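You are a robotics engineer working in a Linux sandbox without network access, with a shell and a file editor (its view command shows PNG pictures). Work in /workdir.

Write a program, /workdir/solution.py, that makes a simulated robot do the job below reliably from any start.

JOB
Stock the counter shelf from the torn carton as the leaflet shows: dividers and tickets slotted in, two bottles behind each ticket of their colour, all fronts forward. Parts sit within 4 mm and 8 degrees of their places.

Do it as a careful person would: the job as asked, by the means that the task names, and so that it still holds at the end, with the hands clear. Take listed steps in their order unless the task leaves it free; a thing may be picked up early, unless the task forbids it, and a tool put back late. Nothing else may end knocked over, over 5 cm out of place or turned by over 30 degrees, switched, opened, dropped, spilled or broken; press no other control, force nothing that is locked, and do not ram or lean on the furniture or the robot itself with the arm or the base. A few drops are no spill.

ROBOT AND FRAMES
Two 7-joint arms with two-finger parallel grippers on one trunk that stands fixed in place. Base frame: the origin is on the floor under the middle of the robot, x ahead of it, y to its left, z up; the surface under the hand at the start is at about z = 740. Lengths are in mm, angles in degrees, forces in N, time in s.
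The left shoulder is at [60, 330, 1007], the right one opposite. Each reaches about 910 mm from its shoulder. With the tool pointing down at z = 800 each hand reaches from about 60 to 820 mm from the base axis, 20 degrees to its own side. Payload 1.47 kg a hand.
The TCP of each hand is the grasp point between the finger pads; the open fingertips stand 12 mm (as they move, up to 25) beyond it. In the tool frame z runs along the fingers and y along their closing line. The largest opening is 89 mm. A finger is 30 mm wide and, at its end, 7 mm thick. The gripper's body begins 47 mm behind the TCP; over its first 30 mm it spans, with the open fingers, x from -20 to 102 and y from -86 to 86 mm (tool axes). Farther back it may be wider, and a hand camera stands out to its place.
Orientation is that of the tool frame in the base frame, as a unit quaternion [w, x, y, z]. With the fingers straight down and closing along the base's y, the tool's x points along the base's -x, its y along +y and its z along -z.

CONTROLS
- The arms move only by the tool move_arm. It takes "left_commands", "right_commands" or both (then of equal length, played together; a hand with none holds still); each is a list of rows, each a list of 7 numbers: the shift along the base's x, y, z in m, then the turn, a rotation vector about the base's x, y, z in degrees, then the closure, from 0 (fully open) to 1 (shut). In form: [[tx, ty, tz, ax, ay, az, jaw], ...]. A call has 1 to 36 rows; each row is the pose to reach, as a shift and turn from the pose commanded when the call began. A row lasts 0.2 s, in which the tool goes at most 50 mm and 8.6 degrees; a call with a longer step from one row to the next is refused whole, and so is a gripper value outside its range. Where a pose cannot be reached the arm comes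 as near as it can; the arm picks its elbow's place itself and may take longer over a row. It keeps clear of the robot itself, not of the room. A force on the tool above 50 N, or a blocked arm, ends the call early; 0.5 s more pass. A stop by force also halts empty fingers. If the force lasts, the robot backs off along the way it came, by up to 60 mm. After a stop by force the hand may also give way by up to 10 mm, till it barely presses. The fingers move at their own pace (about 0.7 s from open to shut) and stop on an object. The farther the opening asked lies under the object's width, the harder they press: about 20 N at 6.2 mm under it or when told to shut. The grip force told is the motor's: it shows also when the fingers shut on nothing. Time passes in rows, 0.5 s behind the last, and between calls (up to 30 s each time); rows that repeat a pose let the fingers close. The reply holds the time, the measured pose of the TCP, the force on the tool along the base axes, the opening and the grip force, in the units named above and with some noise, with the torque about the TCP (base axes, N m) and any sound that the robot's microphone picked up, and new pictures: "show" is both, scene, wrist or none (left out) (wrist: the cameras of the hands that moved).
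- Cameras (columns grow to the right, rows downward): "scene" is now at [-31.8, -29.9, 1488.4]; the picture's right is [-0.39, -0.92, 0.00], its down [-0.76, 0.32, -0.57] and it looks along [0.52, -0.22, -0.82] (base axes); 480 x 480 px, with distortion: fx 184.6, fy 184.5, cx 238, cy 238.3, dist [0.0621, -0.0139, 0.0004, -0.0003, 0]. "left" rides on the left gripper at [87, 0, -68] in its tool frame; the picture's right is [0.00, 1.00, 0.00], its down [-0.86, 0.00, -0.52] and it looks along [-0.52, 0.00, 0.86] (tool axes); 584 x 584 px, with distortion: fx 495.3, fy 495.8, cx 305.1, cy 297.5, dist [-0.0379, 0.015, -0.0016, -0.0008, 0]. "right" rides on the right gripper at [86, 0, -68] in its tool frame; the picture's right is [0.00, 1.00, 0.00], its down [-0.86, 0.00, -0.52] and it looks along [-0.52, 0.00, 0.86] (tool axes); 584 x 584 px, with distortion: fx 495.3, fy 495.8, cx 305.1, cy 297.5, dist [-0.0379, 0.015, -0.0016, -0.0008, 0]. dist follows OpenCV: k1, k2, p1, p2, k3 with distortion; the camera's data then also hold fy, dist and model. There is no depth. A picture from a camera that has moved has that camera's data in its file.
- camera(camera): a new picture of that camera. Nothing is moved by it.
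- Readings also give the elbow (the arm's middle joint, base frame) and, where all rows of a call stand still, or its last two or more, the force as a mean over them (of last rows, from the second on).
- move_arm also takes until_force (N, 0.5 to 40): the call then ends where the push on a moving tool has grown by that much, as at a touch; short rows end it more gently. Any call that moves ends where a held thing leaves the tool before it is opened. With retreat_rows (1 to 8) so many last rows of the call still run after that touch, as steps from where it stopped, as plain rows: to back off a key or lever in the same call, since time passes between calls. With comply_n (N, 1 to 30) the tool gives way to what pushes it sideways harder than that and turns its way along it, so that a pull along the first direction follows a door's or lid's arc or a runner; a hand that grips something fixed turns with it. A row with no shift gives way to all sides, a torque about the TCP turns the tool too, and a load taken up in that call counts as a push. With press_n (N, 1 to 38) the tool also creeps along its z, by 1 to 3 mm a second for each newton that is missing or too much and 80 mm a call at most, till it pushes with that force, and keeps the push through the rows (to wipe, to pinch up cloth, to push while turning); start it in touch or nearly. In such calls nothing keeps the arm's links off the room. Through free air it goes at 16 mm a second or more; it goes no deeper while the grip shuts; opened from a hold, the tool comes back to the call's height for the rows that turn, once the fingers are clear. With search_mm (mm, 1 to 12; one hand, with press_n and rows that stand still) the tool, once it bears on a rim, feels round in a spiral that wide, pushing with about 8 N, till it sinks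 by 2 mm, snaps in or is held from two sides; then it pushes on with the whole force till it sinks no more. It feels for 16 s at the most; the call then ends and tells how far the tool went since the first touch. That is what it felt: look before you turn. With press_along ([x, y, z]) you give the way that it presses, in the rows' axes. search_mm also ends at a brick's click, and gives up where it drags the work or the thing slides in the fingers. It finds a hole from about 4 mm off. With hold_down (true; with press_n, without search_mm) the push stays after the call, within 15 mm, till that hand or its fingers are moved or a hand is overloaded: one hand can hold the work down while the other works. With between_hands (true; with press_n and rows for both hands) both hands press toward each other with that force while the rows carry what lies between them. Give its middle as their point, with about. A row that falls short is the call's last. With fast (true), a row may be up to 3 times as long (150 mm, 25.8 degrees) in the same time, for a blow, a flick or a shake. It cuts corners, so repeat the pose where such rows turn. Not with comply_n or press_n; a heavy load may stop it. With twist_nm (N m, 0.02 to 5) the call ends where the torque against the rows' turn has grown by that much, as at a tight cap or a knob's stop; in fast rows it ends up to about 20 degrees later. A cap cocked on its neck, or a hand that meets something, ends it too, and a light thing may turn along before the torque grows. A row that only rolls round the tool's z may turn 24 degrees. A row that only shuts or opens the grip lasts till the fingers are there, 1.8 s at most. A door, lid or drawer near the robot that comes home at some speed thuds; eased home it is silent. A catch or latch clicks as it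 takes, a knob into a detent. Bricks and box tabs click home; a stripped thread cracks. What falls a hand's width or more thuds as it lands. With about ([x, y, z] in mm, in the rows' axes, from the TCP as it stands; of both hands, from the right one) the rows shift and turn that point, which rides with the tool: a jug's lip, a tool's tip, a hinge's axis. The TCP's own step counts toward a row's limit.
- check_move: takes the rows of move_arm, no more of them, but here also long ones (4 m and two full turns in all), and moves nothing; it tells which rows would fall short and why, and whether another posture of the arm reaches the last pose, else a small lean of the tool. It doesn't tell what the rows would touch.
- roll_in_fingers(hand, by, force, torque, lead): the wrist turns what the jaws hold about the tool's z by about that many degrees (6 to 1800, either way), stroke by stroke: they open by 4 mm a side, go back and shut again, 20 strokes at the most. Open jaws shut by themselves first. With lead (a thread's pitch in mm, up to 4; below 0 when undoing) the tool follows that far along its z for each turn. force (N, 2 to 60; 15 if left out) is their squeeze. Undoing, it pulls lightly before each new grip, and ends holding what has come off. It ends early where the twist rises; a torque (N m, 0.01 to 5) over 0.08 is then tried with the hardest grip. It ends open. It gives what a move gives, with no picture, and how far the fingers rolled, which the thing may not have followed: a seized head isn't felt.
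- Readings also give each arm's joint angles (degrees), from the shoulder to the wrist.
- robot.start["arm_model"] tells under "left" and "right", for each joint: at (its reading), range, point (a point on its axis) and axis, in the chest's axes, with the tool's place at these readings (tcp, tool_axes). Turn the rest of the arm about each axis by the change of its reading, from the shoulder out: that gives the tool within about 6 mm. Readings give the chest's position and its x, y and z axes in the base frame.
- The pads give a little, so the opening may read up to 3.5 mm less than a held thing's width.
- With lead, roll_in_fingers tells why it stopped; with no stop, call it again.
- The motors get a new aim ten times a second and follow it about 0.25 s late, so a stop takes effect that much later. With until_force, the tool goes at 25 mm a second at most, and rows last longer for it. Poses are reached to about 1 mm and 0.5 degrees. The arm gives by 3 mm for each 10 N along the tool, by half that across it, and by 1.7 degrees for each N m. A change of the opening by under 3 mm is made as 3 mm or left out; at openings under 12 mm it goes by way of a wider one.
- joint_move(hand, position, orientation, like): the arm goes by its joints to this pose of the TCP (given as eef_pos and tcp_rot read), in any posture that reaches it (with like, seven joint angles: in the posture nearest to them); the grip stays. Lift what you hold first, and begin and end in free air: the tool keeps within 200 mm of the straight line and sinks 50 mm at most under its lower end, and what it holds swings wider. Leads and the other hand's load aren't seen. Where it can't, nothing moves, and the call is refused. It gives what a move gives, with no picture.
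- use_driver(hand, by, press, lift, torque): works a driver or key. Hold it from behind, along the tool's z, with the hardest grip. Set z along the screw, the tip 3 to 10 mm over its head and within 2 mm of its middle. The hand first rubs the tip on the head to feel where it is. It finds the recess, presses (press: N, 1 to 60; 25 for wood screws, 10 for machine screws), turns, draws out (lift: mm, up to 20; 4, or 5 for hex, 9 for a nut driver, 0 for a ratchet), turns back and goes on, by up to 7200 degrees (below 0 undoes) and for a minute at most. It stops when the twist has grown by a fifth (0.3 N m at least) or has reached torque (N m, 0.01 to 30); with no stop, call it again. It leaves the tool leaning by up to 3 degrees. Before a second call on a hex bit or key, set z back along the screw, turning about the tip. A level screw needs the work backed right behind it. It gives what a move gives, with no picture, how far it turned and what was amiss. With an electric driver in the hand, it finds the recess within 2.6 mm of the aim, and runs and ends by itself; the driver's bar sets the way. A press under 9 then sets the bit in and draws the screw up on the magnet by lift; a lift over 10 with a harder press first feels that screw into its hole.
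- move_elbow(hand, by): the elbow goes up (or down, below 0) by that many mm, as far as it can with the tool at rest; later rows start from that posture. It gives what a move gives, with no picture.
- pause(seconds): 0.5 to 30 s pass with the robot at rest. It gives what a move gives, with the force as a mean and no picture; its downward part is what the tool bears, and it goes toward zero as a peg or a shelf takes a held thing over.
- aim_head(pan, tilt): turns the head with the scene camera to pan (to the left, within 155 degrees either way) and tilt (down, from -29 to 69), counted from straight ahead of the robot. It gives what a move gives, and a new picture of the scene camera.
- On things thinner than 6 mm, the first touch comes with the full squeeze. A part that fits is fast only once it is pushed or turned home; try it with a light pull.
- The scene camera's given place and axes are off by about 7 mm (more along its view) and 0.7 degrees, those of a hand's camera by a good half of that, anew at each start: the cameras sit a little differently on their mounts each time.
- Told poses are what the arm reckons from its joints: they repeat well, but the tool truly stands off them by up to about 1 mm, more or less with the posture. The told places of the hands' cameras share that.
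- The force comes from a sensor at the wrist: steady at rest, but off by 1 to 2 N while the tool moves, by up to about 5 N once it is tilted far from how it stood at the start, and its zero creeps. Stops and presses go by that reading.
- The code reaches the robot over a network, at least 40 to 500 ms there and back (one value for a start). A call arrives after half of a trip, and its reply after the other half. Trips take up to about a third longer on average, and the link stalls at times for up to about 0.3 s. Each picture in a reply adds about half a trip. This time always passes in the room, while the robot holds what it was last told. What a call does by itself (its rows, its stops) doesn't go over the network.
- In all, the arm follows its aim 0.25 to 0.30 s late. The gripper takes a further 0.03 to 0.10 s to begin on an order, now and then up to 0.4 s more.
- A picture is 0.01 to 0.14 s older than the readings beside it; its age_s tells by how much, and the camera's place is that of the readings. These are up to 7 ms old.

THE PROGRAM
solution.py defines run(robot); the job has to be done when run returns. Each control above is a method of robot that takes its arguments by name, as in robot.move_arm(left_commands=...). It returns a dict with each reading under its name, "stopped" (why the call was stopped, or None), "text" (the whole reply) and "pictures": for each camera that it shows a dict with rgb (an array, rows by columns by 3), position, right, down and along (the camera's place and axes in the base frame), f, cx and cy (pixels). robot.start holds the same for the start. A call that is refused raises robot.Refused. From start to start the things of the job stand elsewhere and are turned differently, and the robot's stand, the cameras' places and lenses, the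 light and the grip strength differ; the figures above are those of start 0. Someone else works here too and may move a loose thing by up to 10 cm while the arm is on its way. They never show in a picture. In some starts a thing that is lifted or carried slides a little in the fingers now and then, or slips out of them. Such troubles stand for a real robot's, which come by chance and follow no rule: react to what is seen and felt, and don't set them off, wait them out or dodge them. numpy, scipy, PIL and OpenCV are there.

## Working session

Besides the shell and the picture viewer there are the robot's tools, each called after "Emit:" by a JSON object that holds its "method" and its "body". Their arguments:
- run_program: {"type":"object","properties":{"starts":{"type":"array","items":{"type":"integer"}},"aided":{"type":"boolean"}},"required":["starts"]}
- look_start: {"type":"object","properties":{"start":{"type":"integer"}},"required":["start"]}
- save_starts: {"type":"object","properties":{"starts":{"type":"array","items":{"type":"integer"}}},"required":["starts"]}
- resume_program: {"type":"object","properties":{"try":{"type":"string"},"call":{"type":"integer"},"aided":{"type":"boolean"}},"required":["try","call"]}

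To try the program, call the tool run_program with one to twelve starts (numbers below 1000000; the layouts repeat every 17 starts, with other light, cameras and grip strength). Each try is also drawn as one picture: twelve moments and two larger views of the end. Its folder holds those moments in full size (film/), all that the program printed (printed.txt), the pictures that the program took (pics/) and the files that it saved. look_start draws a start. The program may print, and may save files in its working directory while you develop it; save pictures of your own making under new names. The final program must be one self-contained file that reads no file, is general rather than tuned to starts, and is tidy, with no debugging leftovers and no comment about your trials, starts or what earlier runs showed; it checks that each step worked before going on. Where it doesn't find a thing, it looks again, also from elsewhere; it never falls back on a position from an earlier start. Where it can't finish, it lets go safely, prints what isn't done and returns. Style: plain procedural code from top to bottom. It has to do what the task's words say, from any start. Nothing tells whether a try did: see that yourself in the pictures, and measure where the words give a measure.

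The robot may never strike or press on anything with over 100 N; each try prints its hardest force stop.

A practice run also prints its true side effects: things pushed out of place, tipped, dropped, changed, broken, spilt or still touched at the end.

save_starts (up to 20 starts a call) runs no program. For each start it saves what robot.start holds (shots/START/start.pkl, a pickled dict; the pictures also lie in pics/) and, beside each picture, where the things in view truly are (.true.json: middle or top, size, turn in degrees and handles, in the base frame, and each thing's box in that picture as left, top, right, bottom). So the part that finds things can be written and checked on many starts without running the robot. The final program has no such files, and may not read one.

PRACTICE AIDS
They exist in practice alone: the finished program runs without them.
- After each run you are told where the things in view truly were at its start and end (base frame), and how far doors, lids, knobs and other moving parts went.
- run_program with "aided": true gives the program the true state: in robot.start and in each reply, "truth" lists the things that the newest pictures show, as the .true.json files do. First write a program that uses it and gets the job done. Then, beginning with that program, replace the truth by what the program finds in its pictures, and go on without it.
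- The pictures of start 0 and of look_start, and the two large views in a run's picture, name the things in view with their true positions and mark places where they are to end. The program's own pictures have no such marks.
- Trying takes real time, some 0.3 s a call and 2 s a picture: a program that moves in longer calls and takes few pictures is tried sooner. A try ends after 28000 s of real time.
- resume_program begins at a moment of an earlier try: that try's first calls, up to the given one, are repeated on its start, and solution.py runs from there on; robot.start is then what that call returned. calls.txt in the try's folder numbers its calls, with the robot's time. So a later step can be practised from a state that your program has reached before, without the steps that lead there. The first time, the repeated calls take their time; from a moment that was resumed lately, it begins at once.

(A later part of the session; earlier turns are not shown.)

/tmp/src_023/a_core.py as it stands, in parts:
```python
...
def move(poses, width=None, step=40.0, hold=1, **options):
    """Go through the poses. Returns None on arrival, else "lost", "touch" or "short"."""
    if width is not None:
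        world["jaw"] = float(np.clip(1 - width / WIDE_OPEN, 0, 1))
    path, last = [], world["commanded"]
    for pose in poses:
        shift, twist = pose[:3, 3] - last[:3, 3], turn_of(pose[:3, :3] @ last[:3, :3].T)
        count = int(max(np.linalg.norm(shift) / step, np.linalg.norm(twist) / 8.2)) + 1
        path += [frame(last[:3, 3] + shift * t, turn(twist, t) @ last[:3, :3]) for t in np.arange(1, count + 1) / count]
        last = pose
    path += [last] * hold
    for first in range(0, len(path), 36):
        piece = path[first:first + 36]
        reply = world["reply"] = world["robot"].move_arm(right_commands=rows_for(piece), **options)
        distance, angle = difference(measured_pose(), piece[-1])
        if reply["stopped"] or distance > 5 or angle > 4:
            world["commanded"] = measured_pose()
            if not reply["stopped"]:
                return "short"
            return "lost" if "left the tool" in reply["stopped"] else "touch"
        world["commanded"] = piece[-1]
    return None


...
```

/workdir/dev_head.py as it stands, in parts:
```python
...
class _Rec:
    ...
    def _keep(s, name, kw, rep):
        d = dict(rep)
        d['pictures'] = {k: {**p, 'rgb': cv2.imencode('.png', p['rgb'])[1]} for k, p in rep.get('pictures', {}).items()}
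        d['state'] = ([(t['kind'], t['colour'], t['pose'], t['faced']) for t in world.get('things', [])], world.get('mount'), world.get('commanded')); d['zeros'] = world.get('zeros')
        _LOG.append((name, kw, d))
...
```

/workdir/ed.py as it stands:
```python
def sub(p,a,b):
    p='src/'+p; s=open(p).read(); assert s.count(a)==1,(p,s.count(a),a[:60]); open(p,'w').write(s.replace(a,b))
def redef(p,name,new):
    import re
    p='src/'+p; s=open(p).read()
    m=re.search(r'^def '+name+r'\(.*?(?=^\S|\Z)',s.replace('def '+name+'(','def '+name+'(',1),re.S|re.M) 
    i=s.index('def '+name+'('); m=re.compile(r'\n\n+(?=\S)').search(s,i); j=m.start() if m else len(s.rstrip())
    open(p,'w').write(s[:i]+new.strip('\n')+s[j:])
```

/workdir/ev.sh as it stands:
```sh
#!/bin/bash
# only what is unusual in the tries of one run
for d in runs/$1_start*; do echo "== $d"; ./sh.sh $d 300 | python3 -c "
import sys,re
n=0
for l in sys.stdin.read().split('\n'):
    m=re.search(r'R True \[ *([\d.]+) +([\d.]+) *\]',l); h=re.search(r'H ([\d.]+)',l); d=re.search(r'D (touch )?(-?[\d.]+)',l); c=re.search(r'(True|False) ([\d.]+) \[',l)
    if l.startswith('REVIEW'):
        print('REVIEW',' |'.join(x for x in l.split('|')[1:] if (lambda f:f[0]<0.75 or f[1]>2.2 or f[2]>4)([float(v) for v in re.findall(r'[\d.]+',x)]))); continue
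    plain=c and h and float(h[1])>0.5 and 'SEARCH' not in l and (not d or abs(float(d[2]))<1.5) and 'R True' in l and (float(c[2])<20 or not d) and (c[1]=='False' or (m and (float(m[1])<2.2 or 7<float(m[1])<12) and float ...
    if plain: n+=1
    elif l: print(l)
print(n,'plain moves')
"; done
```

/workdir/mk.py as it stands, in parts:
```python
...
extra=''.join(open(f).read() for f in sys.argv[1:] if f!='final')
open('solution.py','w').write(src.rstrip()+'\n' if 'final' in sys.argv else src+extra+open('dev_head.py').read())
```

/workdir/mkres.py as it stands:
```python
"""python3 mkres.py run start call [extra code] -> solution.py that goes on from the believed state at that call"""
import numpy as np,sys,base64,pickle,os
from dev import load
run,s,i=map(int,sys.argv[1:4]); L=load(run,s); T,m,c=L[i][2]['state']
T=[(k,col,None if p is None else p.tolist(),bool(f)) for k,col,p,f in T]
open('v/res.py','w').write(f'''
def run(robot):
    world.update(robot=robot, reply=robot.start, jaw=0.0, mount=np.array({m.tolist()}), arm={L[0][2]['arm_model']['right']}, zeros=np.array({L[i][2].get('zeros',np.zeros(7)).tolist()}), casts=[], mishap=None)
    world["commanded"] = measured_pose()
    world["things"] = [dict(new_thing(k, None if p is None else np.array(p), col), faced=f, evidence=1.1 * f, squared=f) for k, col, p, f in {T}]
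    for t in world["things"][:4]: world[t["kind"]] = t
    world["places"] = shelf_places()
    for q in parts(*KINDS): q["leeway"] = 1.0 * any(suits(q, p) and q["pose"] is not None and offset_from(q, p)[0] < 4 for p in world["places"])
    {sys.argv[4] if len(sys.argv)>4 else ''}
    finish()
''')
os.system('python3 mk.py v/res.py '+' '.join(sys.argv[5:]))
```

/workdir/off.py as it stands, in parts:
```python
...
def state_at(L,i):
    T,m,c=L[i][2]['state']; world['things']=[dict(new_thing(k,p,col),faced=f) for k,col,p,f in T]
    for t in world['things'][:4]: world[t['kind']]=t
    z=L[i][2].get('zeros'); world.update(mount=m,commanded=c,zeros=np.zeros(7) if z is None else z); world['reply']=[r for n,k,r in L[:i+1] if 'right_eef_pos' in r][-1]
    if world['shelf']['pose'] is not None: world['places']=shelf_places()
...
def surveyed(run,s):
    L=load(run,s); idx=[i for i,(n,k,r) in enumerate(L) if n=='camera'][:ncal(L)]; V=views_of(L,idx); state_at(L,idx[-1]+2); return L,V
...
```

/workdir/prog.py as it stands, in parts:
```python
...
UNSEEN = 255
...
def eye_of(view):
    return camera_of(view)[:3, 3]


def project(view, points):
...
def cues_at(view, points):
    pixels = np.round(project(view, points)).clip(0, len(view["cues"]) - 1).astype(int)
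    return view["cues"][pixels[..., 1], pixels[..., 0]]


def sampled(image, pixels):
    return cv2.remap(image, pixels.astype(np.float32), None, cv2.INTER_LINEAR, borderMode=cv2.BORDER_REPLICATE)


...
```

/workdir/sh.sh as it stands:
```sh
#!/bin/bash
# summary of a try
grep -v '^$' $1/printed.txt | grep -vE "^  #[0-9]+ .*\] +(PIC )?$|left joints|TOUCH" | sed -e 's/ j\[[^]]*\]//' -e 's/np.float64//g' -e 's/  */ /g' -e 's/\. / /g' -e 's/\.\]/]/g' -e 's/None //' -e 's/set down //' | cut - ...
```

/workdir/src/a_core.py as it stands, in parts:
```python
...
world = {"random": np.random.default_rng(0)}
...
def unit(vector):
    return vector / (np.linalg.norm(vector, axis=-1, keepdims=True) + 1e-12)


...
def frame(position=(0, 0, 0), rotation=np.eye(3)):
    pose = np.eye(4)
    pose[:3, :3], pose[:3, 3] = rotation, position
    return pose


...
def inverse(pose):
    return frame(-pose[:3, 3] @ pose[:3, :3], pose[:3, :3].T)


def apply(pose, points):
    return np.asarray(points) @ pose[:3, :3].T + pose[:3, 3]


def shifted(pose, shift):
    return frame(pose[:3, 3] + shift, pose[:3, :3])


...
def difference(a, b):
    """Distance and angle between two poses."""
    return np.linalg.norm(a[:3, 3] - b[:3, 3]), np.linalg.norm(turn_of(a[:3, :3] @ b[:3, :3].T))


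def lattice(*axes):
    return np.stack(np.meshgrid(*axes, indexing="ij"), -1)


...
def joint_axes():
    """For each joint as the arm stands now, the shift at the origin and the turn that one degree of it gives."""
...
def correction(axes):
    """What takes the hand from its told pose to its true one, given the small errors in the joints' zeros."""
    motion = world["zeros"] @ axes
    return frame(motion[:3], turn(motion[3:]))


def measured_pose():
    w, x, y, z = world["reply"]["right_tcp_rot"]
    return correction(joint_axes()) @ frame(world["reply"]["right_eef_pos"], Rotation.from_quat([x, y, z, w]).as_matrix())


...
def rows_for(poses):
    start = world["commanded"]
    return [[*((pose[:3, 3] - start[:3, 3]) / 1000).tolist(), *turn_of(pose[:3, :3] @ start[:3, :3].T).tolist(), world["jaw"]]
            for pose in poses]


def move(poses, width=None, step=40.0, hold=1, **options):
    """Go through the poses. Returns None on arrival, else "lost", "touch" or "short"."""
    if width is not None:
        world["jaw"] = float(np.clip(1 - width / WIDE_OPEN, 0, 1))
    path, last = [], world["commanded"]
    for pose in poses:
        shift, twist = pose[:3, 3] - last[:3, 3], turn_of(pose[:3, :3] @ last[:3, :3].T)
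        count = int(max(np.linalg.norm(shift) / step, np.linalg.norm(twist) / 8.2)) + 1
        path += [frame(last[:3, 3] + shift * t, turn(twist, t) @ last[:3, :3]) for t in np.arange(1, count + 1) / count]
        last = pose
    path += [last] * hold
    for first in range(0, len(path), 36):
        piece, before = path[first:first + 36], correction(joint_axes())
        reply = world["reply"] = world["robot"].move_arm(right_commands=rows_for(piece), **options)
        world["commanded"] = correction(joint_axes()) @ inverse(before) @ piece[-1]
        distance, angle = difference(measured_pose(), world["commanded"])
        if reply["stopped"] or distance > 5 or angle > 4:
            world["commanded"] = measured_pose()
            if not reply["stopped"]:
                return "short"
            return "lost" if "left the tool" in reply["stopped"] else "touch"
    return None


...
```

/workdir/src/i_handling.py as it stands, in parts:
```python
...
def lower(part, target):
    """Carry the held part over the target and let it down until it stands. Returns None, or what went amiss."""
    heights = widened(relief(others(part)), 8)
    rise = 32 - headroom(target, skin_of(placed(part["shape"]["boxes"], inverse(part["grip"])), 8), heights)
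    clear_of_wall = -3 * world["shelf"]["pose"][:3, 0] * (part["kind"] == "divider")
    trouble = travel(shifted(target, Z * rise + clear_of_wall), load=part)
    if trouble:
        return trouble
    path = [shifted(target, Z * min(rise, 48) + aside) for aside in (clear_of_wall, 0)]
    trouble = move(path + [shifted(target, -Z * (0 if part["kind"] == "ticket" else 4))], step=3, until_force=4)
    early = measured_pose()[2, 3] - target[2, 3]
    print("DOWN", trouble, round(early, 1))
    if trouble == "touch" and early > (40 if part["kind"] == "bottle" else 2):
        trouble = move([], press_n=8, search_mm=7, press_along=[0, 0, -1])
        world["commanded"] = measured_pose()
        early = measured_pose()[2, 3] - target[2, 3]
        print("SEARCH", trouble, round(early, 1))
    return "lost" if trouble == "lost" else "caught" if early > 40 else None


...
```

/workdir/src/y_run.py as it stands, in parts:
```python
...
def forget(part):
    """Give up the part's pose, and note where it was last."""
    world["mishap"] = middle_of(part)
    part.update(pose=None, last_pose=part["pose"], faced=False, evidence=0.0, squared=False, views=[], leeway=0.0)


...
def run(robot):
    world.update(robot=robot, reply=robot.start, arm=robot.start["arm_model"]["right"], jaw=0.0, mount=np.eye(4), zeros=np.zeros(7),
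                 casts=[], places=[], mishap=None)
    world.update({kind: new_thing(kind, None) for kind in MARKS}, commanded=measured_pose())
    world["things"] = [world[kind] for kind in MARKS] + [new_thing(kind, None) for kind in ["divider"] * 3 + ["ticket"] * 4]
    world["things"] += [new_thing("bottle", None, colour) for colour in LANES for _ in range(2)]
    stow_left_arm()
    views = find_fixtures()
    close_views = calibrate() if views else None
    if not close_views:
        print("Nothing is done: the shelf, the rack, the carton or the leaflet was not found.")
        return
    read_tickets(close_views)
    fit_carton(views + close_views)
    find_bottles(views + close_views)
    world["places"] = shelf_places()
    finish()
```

```bash
cd /workdir && ./ev.sh 025; grep -h CPU runs/025*/printed.txt | tr '\n' ' '
```

```text
== runs/025_start110
CAL 14 0.88 [-0 0.05 0.48 0.11 -0.1 -0.13 -0 ] [ 615 -246.1 739.6] [632.6 54.1 739.5]
divider True 0.0 [ 0 0 43] lean 0 0 24 24 [ 614 -176 770] | H 0.92 | D touch 42.5
 #74 t224.6 move_ [614.9, -179.7, 811.8] w4.4 F[-4.6, -4.8, 12.6] ['the right tool went since the first touch: [-2.4, -0.3, -1.0]'] | SEARCH short -1.4 | R True [1.2 0.5]
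divider True 0.3 [-1 0 43] lean 5 5 24 24 [ 615 -246 770] | H 0.93 | D touch 40.3
 #95 t313.3 move_ [611.2, -250.0, 811.9] w5.2 F[0.3, -2.0, 6.6] ['the right tool went since the first touch: [-1.9, -0.1, -0.4]'] | SEARCH short -1.5 | R True [0.5 0.4]
divider True 3.1 [-3 0 42] lean 15 15 24 24 [ 616 -316 770] | H 0.92 | MISS 0.0 13.7 | R missed True [4.713e+02 2.000e-01]
divider True 3.1 [-3 -0 42] lean 15 15 24 24 [ 616 -316 770] | H 0.92 | D touch 44.6
 #128 t441.5 move_ [616.1, -319.6, 812.6] w4.0 F[-1.3, -0.4, 0.9] ['the right tool went since the first touch: [0.3, 0.7, -0.1]', 'stopped in row 1 (right hand): it sank and bears again, or is held from two sides; the commanded pose is now the measured one'] | SEARCH touch -0.5 | R True [1.1 0.1]
ticket pink True 0.0 [ 0 -0 46] lean 0 0 24 24 [ 538 -142 760] | H 0.81 | D -0.5 | R True [1.1 5.1]
ticket yellow True 5.3 [ 2 0 47] lean 10 10 24 24 [ 539 -212 760] | H 0.81 | D touch 3.6
 #182 t620.1 move_ [534.7, -215.2, 813.4] w4.4 F[-0.3, -0.2, 0.2] ['the right tool went since the first touch: [-4.6, -1.1, -1.8]', 'stopped in row 1 (right hand): it sank and bears again, or is held from two sides; the commanded pose is now the measured one'] | SEARCH touch -2.0 | R True [2.3 6.7]
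ticket blue True 0.0 [ 0 -0 46] lean 0 0 24 24 [ 539 -282 760] | H 0.78 | D touch 1.6 | R True [0.6 0.8]
ticket black True 7.3 [-1 0 48] lean 5 5 24 18 [ 540 -352 760] | H 0.52 | D touch 3.0
 #262 t879.2 move_ [536.1, -352.9, 811.8] w4.8 F[0.4, 0.1, 0.4] ['the right tool went since the first touch: [-3.6, -0.8, -5.5]', 'stopped in row 1 (right hand): it sank and bears again, or is held from two sides; the commanded pose is now the measured one'] | SEARCH touch -3.6 | R True [0.3 0.5]
bottle yellow True 0.4 [ 0 0 100] lean 0 0 51 51 [ 637 -211 770] | H 0.63 | D touch 1.2 | R True [4.2 0 ]
bottle blue True 0.0 [ 0 0 100] lean 0 0 51 51 [ 638 -281 770] | R missed True [184.9 6.3] | FACING -0.07
bottle blue True 0.0 [ 0 0 100] lean 0 0 51 51 [ 638 -281 770] | H 0.58 | D touch -0.1 | R True [3.9 0 ]
bottle pink True 26.3 [ 4 0 122] lean 20 20 50 44 [ 581 -141 770] | H 0.49 | D 0.4 | R True [10 0]
bottle yellow False 43.7 [ -9 0 119] lean 45 45 50 50 [ 500 -640 740] | H 0.67 | D touch -0.6 | R True [438.4 90.5]
bottle yellow True 14.8 [ 0 0 108] lean 0 0 51 40 [ 581 -211 770] | H 0.56 | D touch -0.2 | R True [13 0]
bottle black False 19.9 [-3 0 99] lean 15 15 62 62 [ 500 -720 740] | H 0.63 | D touch 2.6 | R True [383.5 101.8]
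bottle blue True 14.8 [ 0 0 108] lean 0 0 51 40 [ 582 -281 770] | H 0.67 | D touch 1.2 | R True [13.8 0 ]
bottle blue True 29.0 [ 0 0 135] lean 0 0 47 34 [ 593 -281 770] | H 0.49 | R True [0.6 0 ]
RECHECK ticket blue 0.95 1.9 1.3
CPU 103
12 plain moves
== runs/025_start112
CAL 14 0.88 [ 0 -0.12 -0.06 0.01 0.04 0.04 -0 ] [ 614.1 -300.7 738.8] [ 6.346e+02 -7.000e-01 7.389e+02]
divider True 0.0 [ 0 0 43] lean 1 0 24 24 [ 614 -231 769] | H 0.67 | D touch 1.8 | R True [0.7 0.4]
ticket black True 0.0 [ 0 0 46] lean 0 0 24 24 [ 538 -406 759] | H 0.5 | D 1.7 | R True [2.2 7.1]
bottle blue False 38.6 [ 8 0 120] lean 40 40 50 50 [ 420 -760 739] | H 0.57 | D touch -0.6 | R True [477.2 90.1]
bottle black False 40.5 [-10 0 95] lean 50 50 51 51 [ 440 -680 739] | H 0.6 | D touch -0.3 | R True [315.9 90.1]
CPU 85
19 plain moves
== runs/025_start117
CAL 14 0.9 [ 0 -0.08 -0 0.03 -0.03 0.04 -0 ] [ 564.4 -249 739.5] [584.4 51 739.5]
divider True 0.0 [ 0 0 43] lean 0 0 24 24 [ 564 -249 770] | H 0.9 | D touch 3.7
 #95 t262.1 move_ [564.5, -250.3, 814.5] w5.1 F[0.8, -3.7, 7.6] ['the right tool went since the first touch: [-1.5, -0.9, -0.4]'] | SEARCH 2.7 | R True [0.9 0.3]
ticket yellow True 0.0 [ 0 -0 46] lean 1 0 24 24 [ 488 -214 760] | H 0.87
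 #155 t436.1 move_ [659.1, -20.3, 904.4] w0.0 F[-0.1, -0.1, -0.4] ['stopped in row 5 (right hand): the held thing left the tool; the commanded pose is now the measured one'] | R lost
RECHECK ticket pink 0.89 2.5 0.6
STOCK [('ticket', 'yellow', ([663.0, -21.0, 773.0], 16))]
bottle pink False 33.5 [ 6 0 106] lean 30 30 62 62 [ 400 -600 740] | H 0.81 | D touch 0.8 | R True [477.2 84.1]
bottle pink True 20.4 [ 0 0 115] lean 0 0 50 39 [ 531 -144 770] | H 0.78 | D touch -0.3 | R True [11.6 0 ]
bottle black True 18.8 [ 0 0 108] lean 0 0 51 38 [ 531 -354 770] | H 0.7
 #471 t1338.5 move_ [670.7, -494.2, 1007.9] w0.0 F[-0.3, 0.5, 0.5] ['stopped in row 5 (right hand): the held thing left the tool; the commanded pose is now the measured one'] | R lost
STOCK [('bottle', 'black', ([666.0, -493.0, 812.0], 0))]
bottle black True 18.8 [ 0 0 108] lean 0 0 51 38 [ 531 -354 770] | H 0.67
 #525 t1459.3 move_ [665.9, -493.2, 981.5] w0.0 F[0.1, 0.0, 0.1] ['stopped in row 4 (right hand): the held thing left the tool; the commanded pose is now the measured one'] | R lost
STOCK [('bottle', 'black', ([670.0, -494.0, 812.0], 0))]
CPU 110
17 plain moves
== runs/025_start118
CAL 14 0.86 [ 0 -0.12 -0.03 0.07 -0.02 0.02 -0 ] [ 564.8 -301.1 740.1] [585.3 -1.1 740.1]
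ticket yellow True 0.0 [ 0 -0 46] lean 0 0 24 24 [ 489 -266 760] | H 0.57 | D 0.4 | R True [1.4 4.9]
ticket yellow True 18.2 [ 0 -0 55] lean 5 0 24 24 [ 489 -266 760] | H 0.72 | R True [2.3 5.1]
ticket black True 0.0 [ 0 -0 46] lean 0 0 24 24 [ 489 -406 760] | H 0.41 | R missed True [354.4 0.7]
ticket black True 0.0 [ 0 -0 46] lean 0 0 24 24 [ 489 -406 760] | H 0.44 | D 0.5 | R True [0.4 0.6]
bottle pink False 22.5 [-7 0 97] lean 35 35 51 51 [ 400 -680 740] | H 0.35 | R missed True [433.2 128.6]
bottle pink False 22.5 [-7 0 97] lean 35 35 51 51 [ 400 -680 740] | H 0.4 | D touch -0.5 | R True [506 90.1]
bottle yellow True 18.8 [ 0 0 108] lean 0 0 51 38 [ 531 -266 770] | H 0.49 | D touch -0.3 | R True [11.6 0 ]
bottle blue True 21.9 [ -3 0 114] lean 15 15 50 39 [ 531 -336 770] | H 0.51 | D touch -0.2 | R True [12.1 0 ]
bottle blue True 29.0 [ 0 0 135] lean 0 0 47 34 [ 542 -336 770] | H 0.5 | R True [0.3 0 ]
RECHECK ticket yellow 0.87 2.3 5.5
CPU 102
15 plain moves
== runs/025_start119
CAL 14 0.89 [ 0 -0.12 -0.01 0.02 -0.01 0.01 0 ] [ 615.7 -300.5 739.9] [ 6.359e+02 -5.000e-01 7.400e+02]
ticket yellow True 0.0 [ 0 0 46] lean 1 0 24 24 [ 540 -265 760] | H 0.68 | D touch 2.9
 #185 t516.8 move_ [537.5, -266.6, 810.7] w4.0 F[0.6, 1.1, -0.8] ['the right tool went since the first touch: [-2.4, -1.3, -0.1]', 'stopped in row 1 (right hand): it sank and bears again, or is held from two sides; the commanded pose is now the measured one'] | SEARCH touch -1.1 | R True [2.3 6.8]
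bottle yellow True 0.0 [ 0 0 100] lean 0 0 51 51 [ 638 -266 770] | H 0.46 | D touch 0.1 | R True [1 0]
bottle pink False 32.9 [ 0 3 98] lean 15 15 67 67 [ 440 -760 740] | H 0.63 | D touch -0.3 | R True [585.9 87.7]
bottle yellow False 60.3 [ 10 0 110] lean 50 50 62 62 [ 440 -760 740] | H 0.73 | D touch -0.6 | R True [519.4 77.4]
CPU 90
20 plain moves
== runs/025_start121
CAL 14 0.87 [ 0 -0.12 0.02 -0.02 0.02 0.01 -0 ] [ 614.2 -298.9 739.1] [634.2 1.1 739 ]
divider True 0.0 [ 0 0 43] lean 0 0 24 24 [ 614 -229 769] | H 0.89 | D touch 2.1
 #74 t210.4 move_ [612.6, -231.0, 811.7] w4.4 F[10.3, -4.8, 6.4] ['the right tool went since the first touch: [-2.3, -2.0, -0.7]'] | SEARCH 1.1 | R True [1.5 0.2]
ticket blue True 0.0 [ 0 0 46] lean 0 0 24 24 [ 538 -334 759] | H 0.81 | D 0.1 | R True [2.1 6.4]
ticket black True 0.0 [ 0 -0 46] lean 0 0 24 24 [ 538 -404 759] | H 0.49 | D -0.4 | R True [2.4 6.9]
ticket black True 14.3 [ 0 0 53] lean 7 0 24 24 [ 538 -404 759] | H 0.48 | R True [0.8 0.2]
bottle pink False 33.0 [ 0 2 98] lean 10 10 67 67 [ 400 -160 739] | H 0.75 | D touch -0.6 | R True [241.4 90.3]
bottle pink True 19.6 [ 0 0 115] lean 0 0 50 39 [ 581 -194 769] | H 0.53 | D touch -0.3 | R True [12.9 0 ]
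bottle black False 39.3 [ 0 -4 96] lean 25 25 73 73 [ 440 -600 739] | H 0.51 | D touch -0.2 | R True [250.5 89.7]
bottle black True 29.0 [ 0 0 150] lean 0 0 45 39 [ 592 -404 769] | H 0.45 | R missed True [10.6 0 ]
bottle black True 29.0 [ 0 0 150] lean 0 0 45 39 [ 592 -404 769] | H 0.45 | R True [1.5 0 ]
CPU 85
16 plain moves
CPU 103 CPU 85 CPU 110 CPU 102 CPU 90 CPU 85 
```

View /workdir/runs/025_start117/film.png

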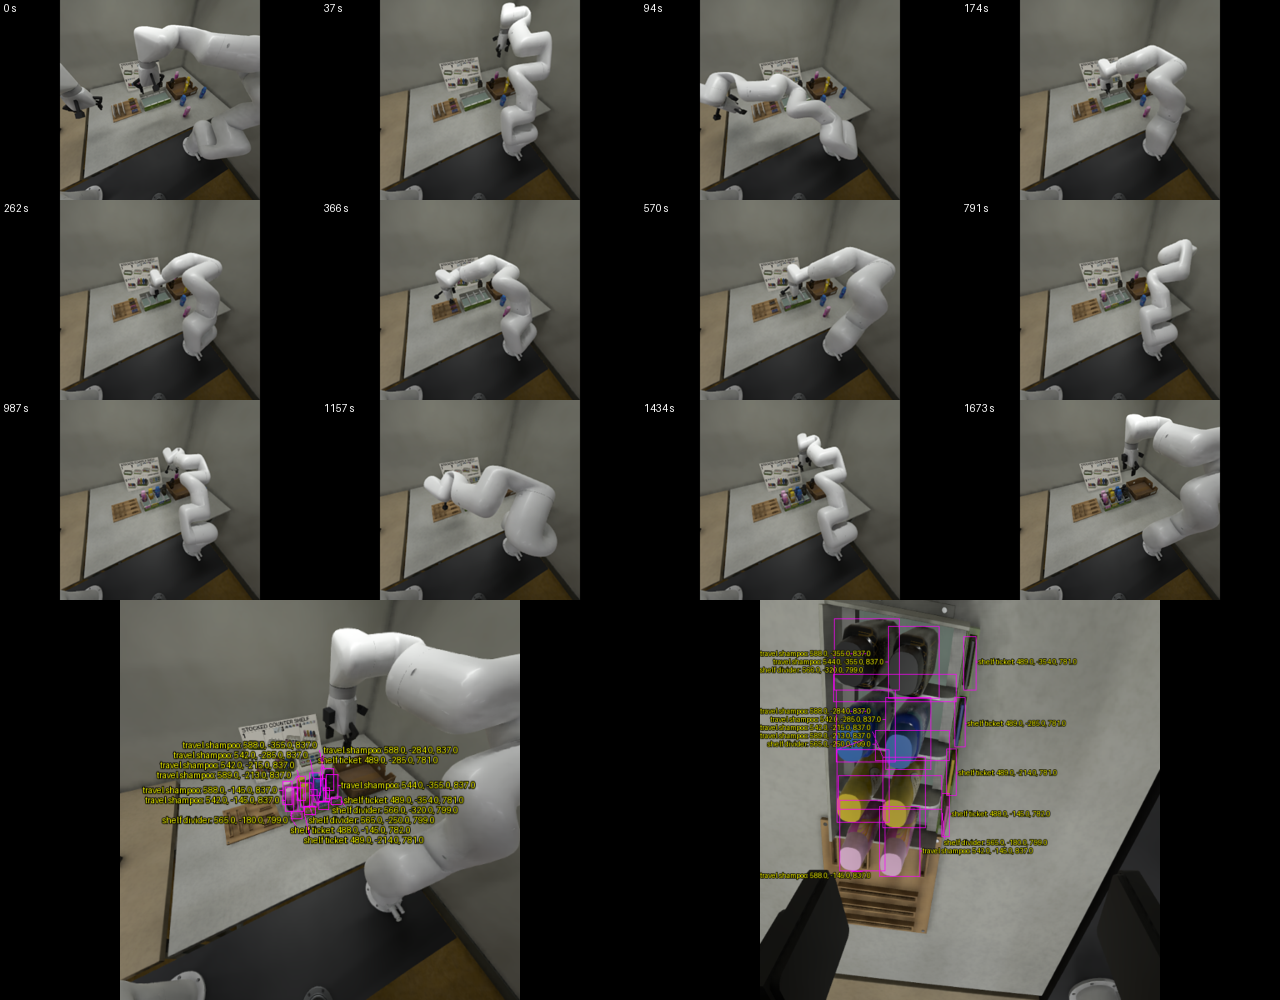

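```bash
cd /workdir && grep -n 'commanded' src/*.py | cut -c1-170; python3 - <<'EOF'
from ed import *
import glob
redef('a_core.py','measured_pose','''def told_pose():
    w, x, y, z = world["reply"]["right_tcp_rot"]
    return frame(world["reply"]["right_eef_pos"], Rotation.from_quat([x, y, z, w]).as_matrix())


def measured_pose():
    return correction(joint_axes()) @ told_pose()


def commanded_pose():
    return correction(joint_axes()) @ world["aim"]
''')
sub('a_core.py','''    start = world["commanded"]
    return [[*''','''    start = world["aim"]
    return [[*''')
sub('a_core.py','''        piece, before = path[first:first + 36], correction(joint_axes())
        reply = world["reply"] = world["robot"].move_arm(right_commands=rows_for(piece), **options)
        world["commanded"] = correction(joint_axes()) @ inverse(before) @ piece[-1]
        distance, angle = difference(measured_pose(), world["commanded"])
        if reply["stopped"] or distance > 5 or angle > 4:
            world["commanded"] = measured_pose()
            if not reply["stopped"]:
''','''        piece = inverse(correction(joint_axes())) @ np.array(path[first:first + 36])
        reply = world["reply"] = world["robot"].move_arm(right_commands=rows_for(piece), **options)
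        distance, angle = difference(told_pose(), piece[-1])
        astray = reply["stopped"] or distance > 5 or angle > 4
        world["aim"] = told_pose() if astray or "press_n" in options else piece[-1]
        if astray:
            if not reply["stopped"]:
''')
sub('f_travel.py','''    world["commanded"] = measured_pose()''','''    world["aim"] = told_pose()''')
sub('i_handling.py','''        world["commanded"] = measured_pose()
        early''','''        early''')
sub('i_handling.py','''            world["commanded"] = measured_pose()
            part.update''','''            part.update''')
sub('y_run.py','commanded=measured_pose())','aim=told_pose())')
for f in glob.glob('src/*.py'):
    s=open(f).read(); open(f,'w').write(s.replace('world["commanded"]','commanded_pose()'))
for f,a,b in (('dev_head.py',"world.get('commanded')","world.get('aim')"),('off.py','commanded=c','aim=c'),('mkres.py','world["commanded"] = measured_pose()','world["aim"] = told_pose()')):
    s=open(f).read(); assert a in s; open(f,'w').write(s.replace(a,b))
EOF
python3 mk.py; grep -n 'commanded' src/*.py exp5.py | cut -c1-170; sed -n '/^def move(/,/^def stow/p' src/a_core.py
```

```text
src/a_core.py:169:    start = world["commanded"]
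src/a_core.py:178:    path, last = [], world["commanded"]
src/a_core.py:188:        world["commanded"] = correction(joint_axes()) @ inverse(before) @ piece[-1]
src/a_core.py:189:        distance, angle = difference(measured_pose(), world["commanded"])
src/a_core.py:191:            world["commanded"] = measured_pose()
src/f_travel.py:57:    start = world["commanded"]
src/f_travel.py:97:    yaw = np.clip(yaw_and_swing(world["commanded"])[0], -290, -40)
src/f_travel.py:106:    world["commanded"] = measured_pose()
src/g_looking.py:128:    now, low, high = (yaw_and_swing(pose)[0] for pose in (world["commanded"], poses[0], poses[-1]))
src/i_handling.py:6:    back = world["commanded"] @ frame(-Z * HOVER)
src/i_handling.py:56:        world["commanded"] = measured_pose()
src/i_handling.py:67:            move([shifted(world["commanded"], shift)], step=8, press_n=6, press_along=[0, 0, -1])
src/i_handling.py:68:            world["commanded"] = measured_pose()
src/i_handling.py:70:        move([eased(pose, pose[:3, 3]) for pose in between(world["commanded"], shifted(world["commanded"], Z * 200))], step=27)
src/i_handling.py:78:    source, target = world["commanded"], plan["target"]
src/y_run.py:162:    world.update({kind: new_thing(kind, None) for kind in MARKS}, commanded=measured_pose())
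src/a_core.py:168:def commanded_pose():
src/a_core.py:186:    path, last = [], commanded_pose()
src/f_travel.py:57:    start = commanded_pose()
src/f_travel.py:97:    yaw = np.clip(yaw_and_swing(commanded_pose())[0], -290, -40)
src/g_looking.py:128:    now, low, high = (yaw_and_swing(pose)[0] for pose in (commanded_pose(), poses[0], poses[-1]))
src/i_handling.py:6:    back = commanded_pose() @ frame(-Z * HOVER)
src/i_handling.py:66:            move([shifted(commanded_pose(), shift)], step=8, press_n=6, press_along=[0, 0, -1])
src/i_handling.py:68:        move([eased(pose, pose[:3, 3]) for pose in between(commanded_pose(), shifted(commanded_pose(), Z * 200))], step=27)
src/i_handling.py:76:    source, target = commanded_pose(), plan["target"]
def move(poses, width=None, step=40.0, hold=1, **options):
    """Go through the poses. Returns None on arrival, else "lost", "touch" or "short"."""
    if width is not None:
        world["jaw"] = float(np.clip(1 - width / WIDE_OPEN, 0, 1))
    path, last = [], commanded_pose()
    for pose in poses:
        shift, twist = pose[:3, 3] - last[:3, 3], turn_of(pose[:3, :3] @ last[:3, :3].T)
        count = int(max(np.linalg.norm(shift) / step, np.linalg.norm(twist) / 8.2)) + 1
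        path += [frame(last[:3, 3] + shift * t, turn(twist, t) @ last[:3, :3]) for t in np.arange(1, count + 1) / count]
        last = pose
    path += [last] * hold
    for first in range(0, len(path), 36):
        piece = inverse(correction(joint_axes())) @ np.array(path[first:first + 36])
        reply = world["reply"] = world["robot"].move_arm(right_commands=rows_for(piece), **options)
        distance, angle = difference(told_pose(), piece[-1])
        astray = reply["stopped"] or distance > 5 or angle > 4
        world["aim"] = told_pose() if astray or "press_n" in options else piece[-1]
        if astray:
            if not reply["stopped"]:
                return "short"
            return "lost" if "left the tool" in reply["stopped"] else "touch"
    return None


def stow_left_arm():
```

```bash
cd /workdir && python3 - <<'EOF'
from ed import *
sub('a_core.py','''    path, last = [], commanded_pose()
    for pose in poses:
''','''    path, last, to_told = [], world["aim"], inverse(correction(joint_axes()))
    for pose in [to_told @ pose for pose in poses]:
''')
sub('a_core.py','''        piece = inverse(correction(joint_axes())) @ np.array(path[first:first + 36])
''','''        piece = path[first:first + 36]
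''')
sub('a_core.py','''        astray = reply["stopped"] or distance > 5 or angle > 4
        world["aim"] = told_pose() if astray or "press_n" in options else piece[-1]
        if astray:
            if not reply["stopped"]:
                return "short"
            return "lost" if "left the tool" in reply["stopped"] else "touch"
''','''        short = distance > 5 or angle > 4
        world["aim"] = told_pose() if short or reply["stopped"] or "press_n" in options else piece[-1]
        if reply["stopped"]:
            return "lost" if "left the tool" in reply["stopped"] else "touch"
        if short:
            return "short"
''')
sub('i_handling.py','''    path = [shifted(target, Z * min(rise, 48) + aside) for aside in (clear_of_wall, 0)]
''','''    path = [shifted(target, shift) for shift in (Z * rise + clear_of_wall, Z * min(rise, 48) + clear_of_wall, Z * min(rise, 48))]
''')
EOF
python3 mk.py; cat > t41.py <<'EOF'
from off import *
import sys
ims=[]
for s in (110,112,117,118,119,121):
    L,V=surveyed(25,s); lf=world['leaflet']['pose']
    P=apply(lf,np.concatenate([0.51*lattice(np.arange(300,0,-.6),np.arange(215,-215,-.55))[...,:1],lattice(np.arange(300,0,-.6),np.arange(215,-215,-.55))[...,::-1]],-1))
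    v=max(V,key=lambda v:(cues_at(v,P[::20,::20])!=UNSEEN).mean()*(unit(eye_of(v)-P[250,390])@lf[:3,:3]@[-.9,0,.45])/np.linalg.norm(eye_of(v)-P[250,390])**.5)
    ims.append(np.clip((sampled(v['tones'],project(v,P))**2-.05)*150,0,255)[...,::-1].astype(np.uint8))
cv2.imwrite('v/a.png',np.vstack([np.hstack(ims[k:k+2]) for k in (0,2,4)]))
EOF
python3 t41.py
```

```text
(no output)
```

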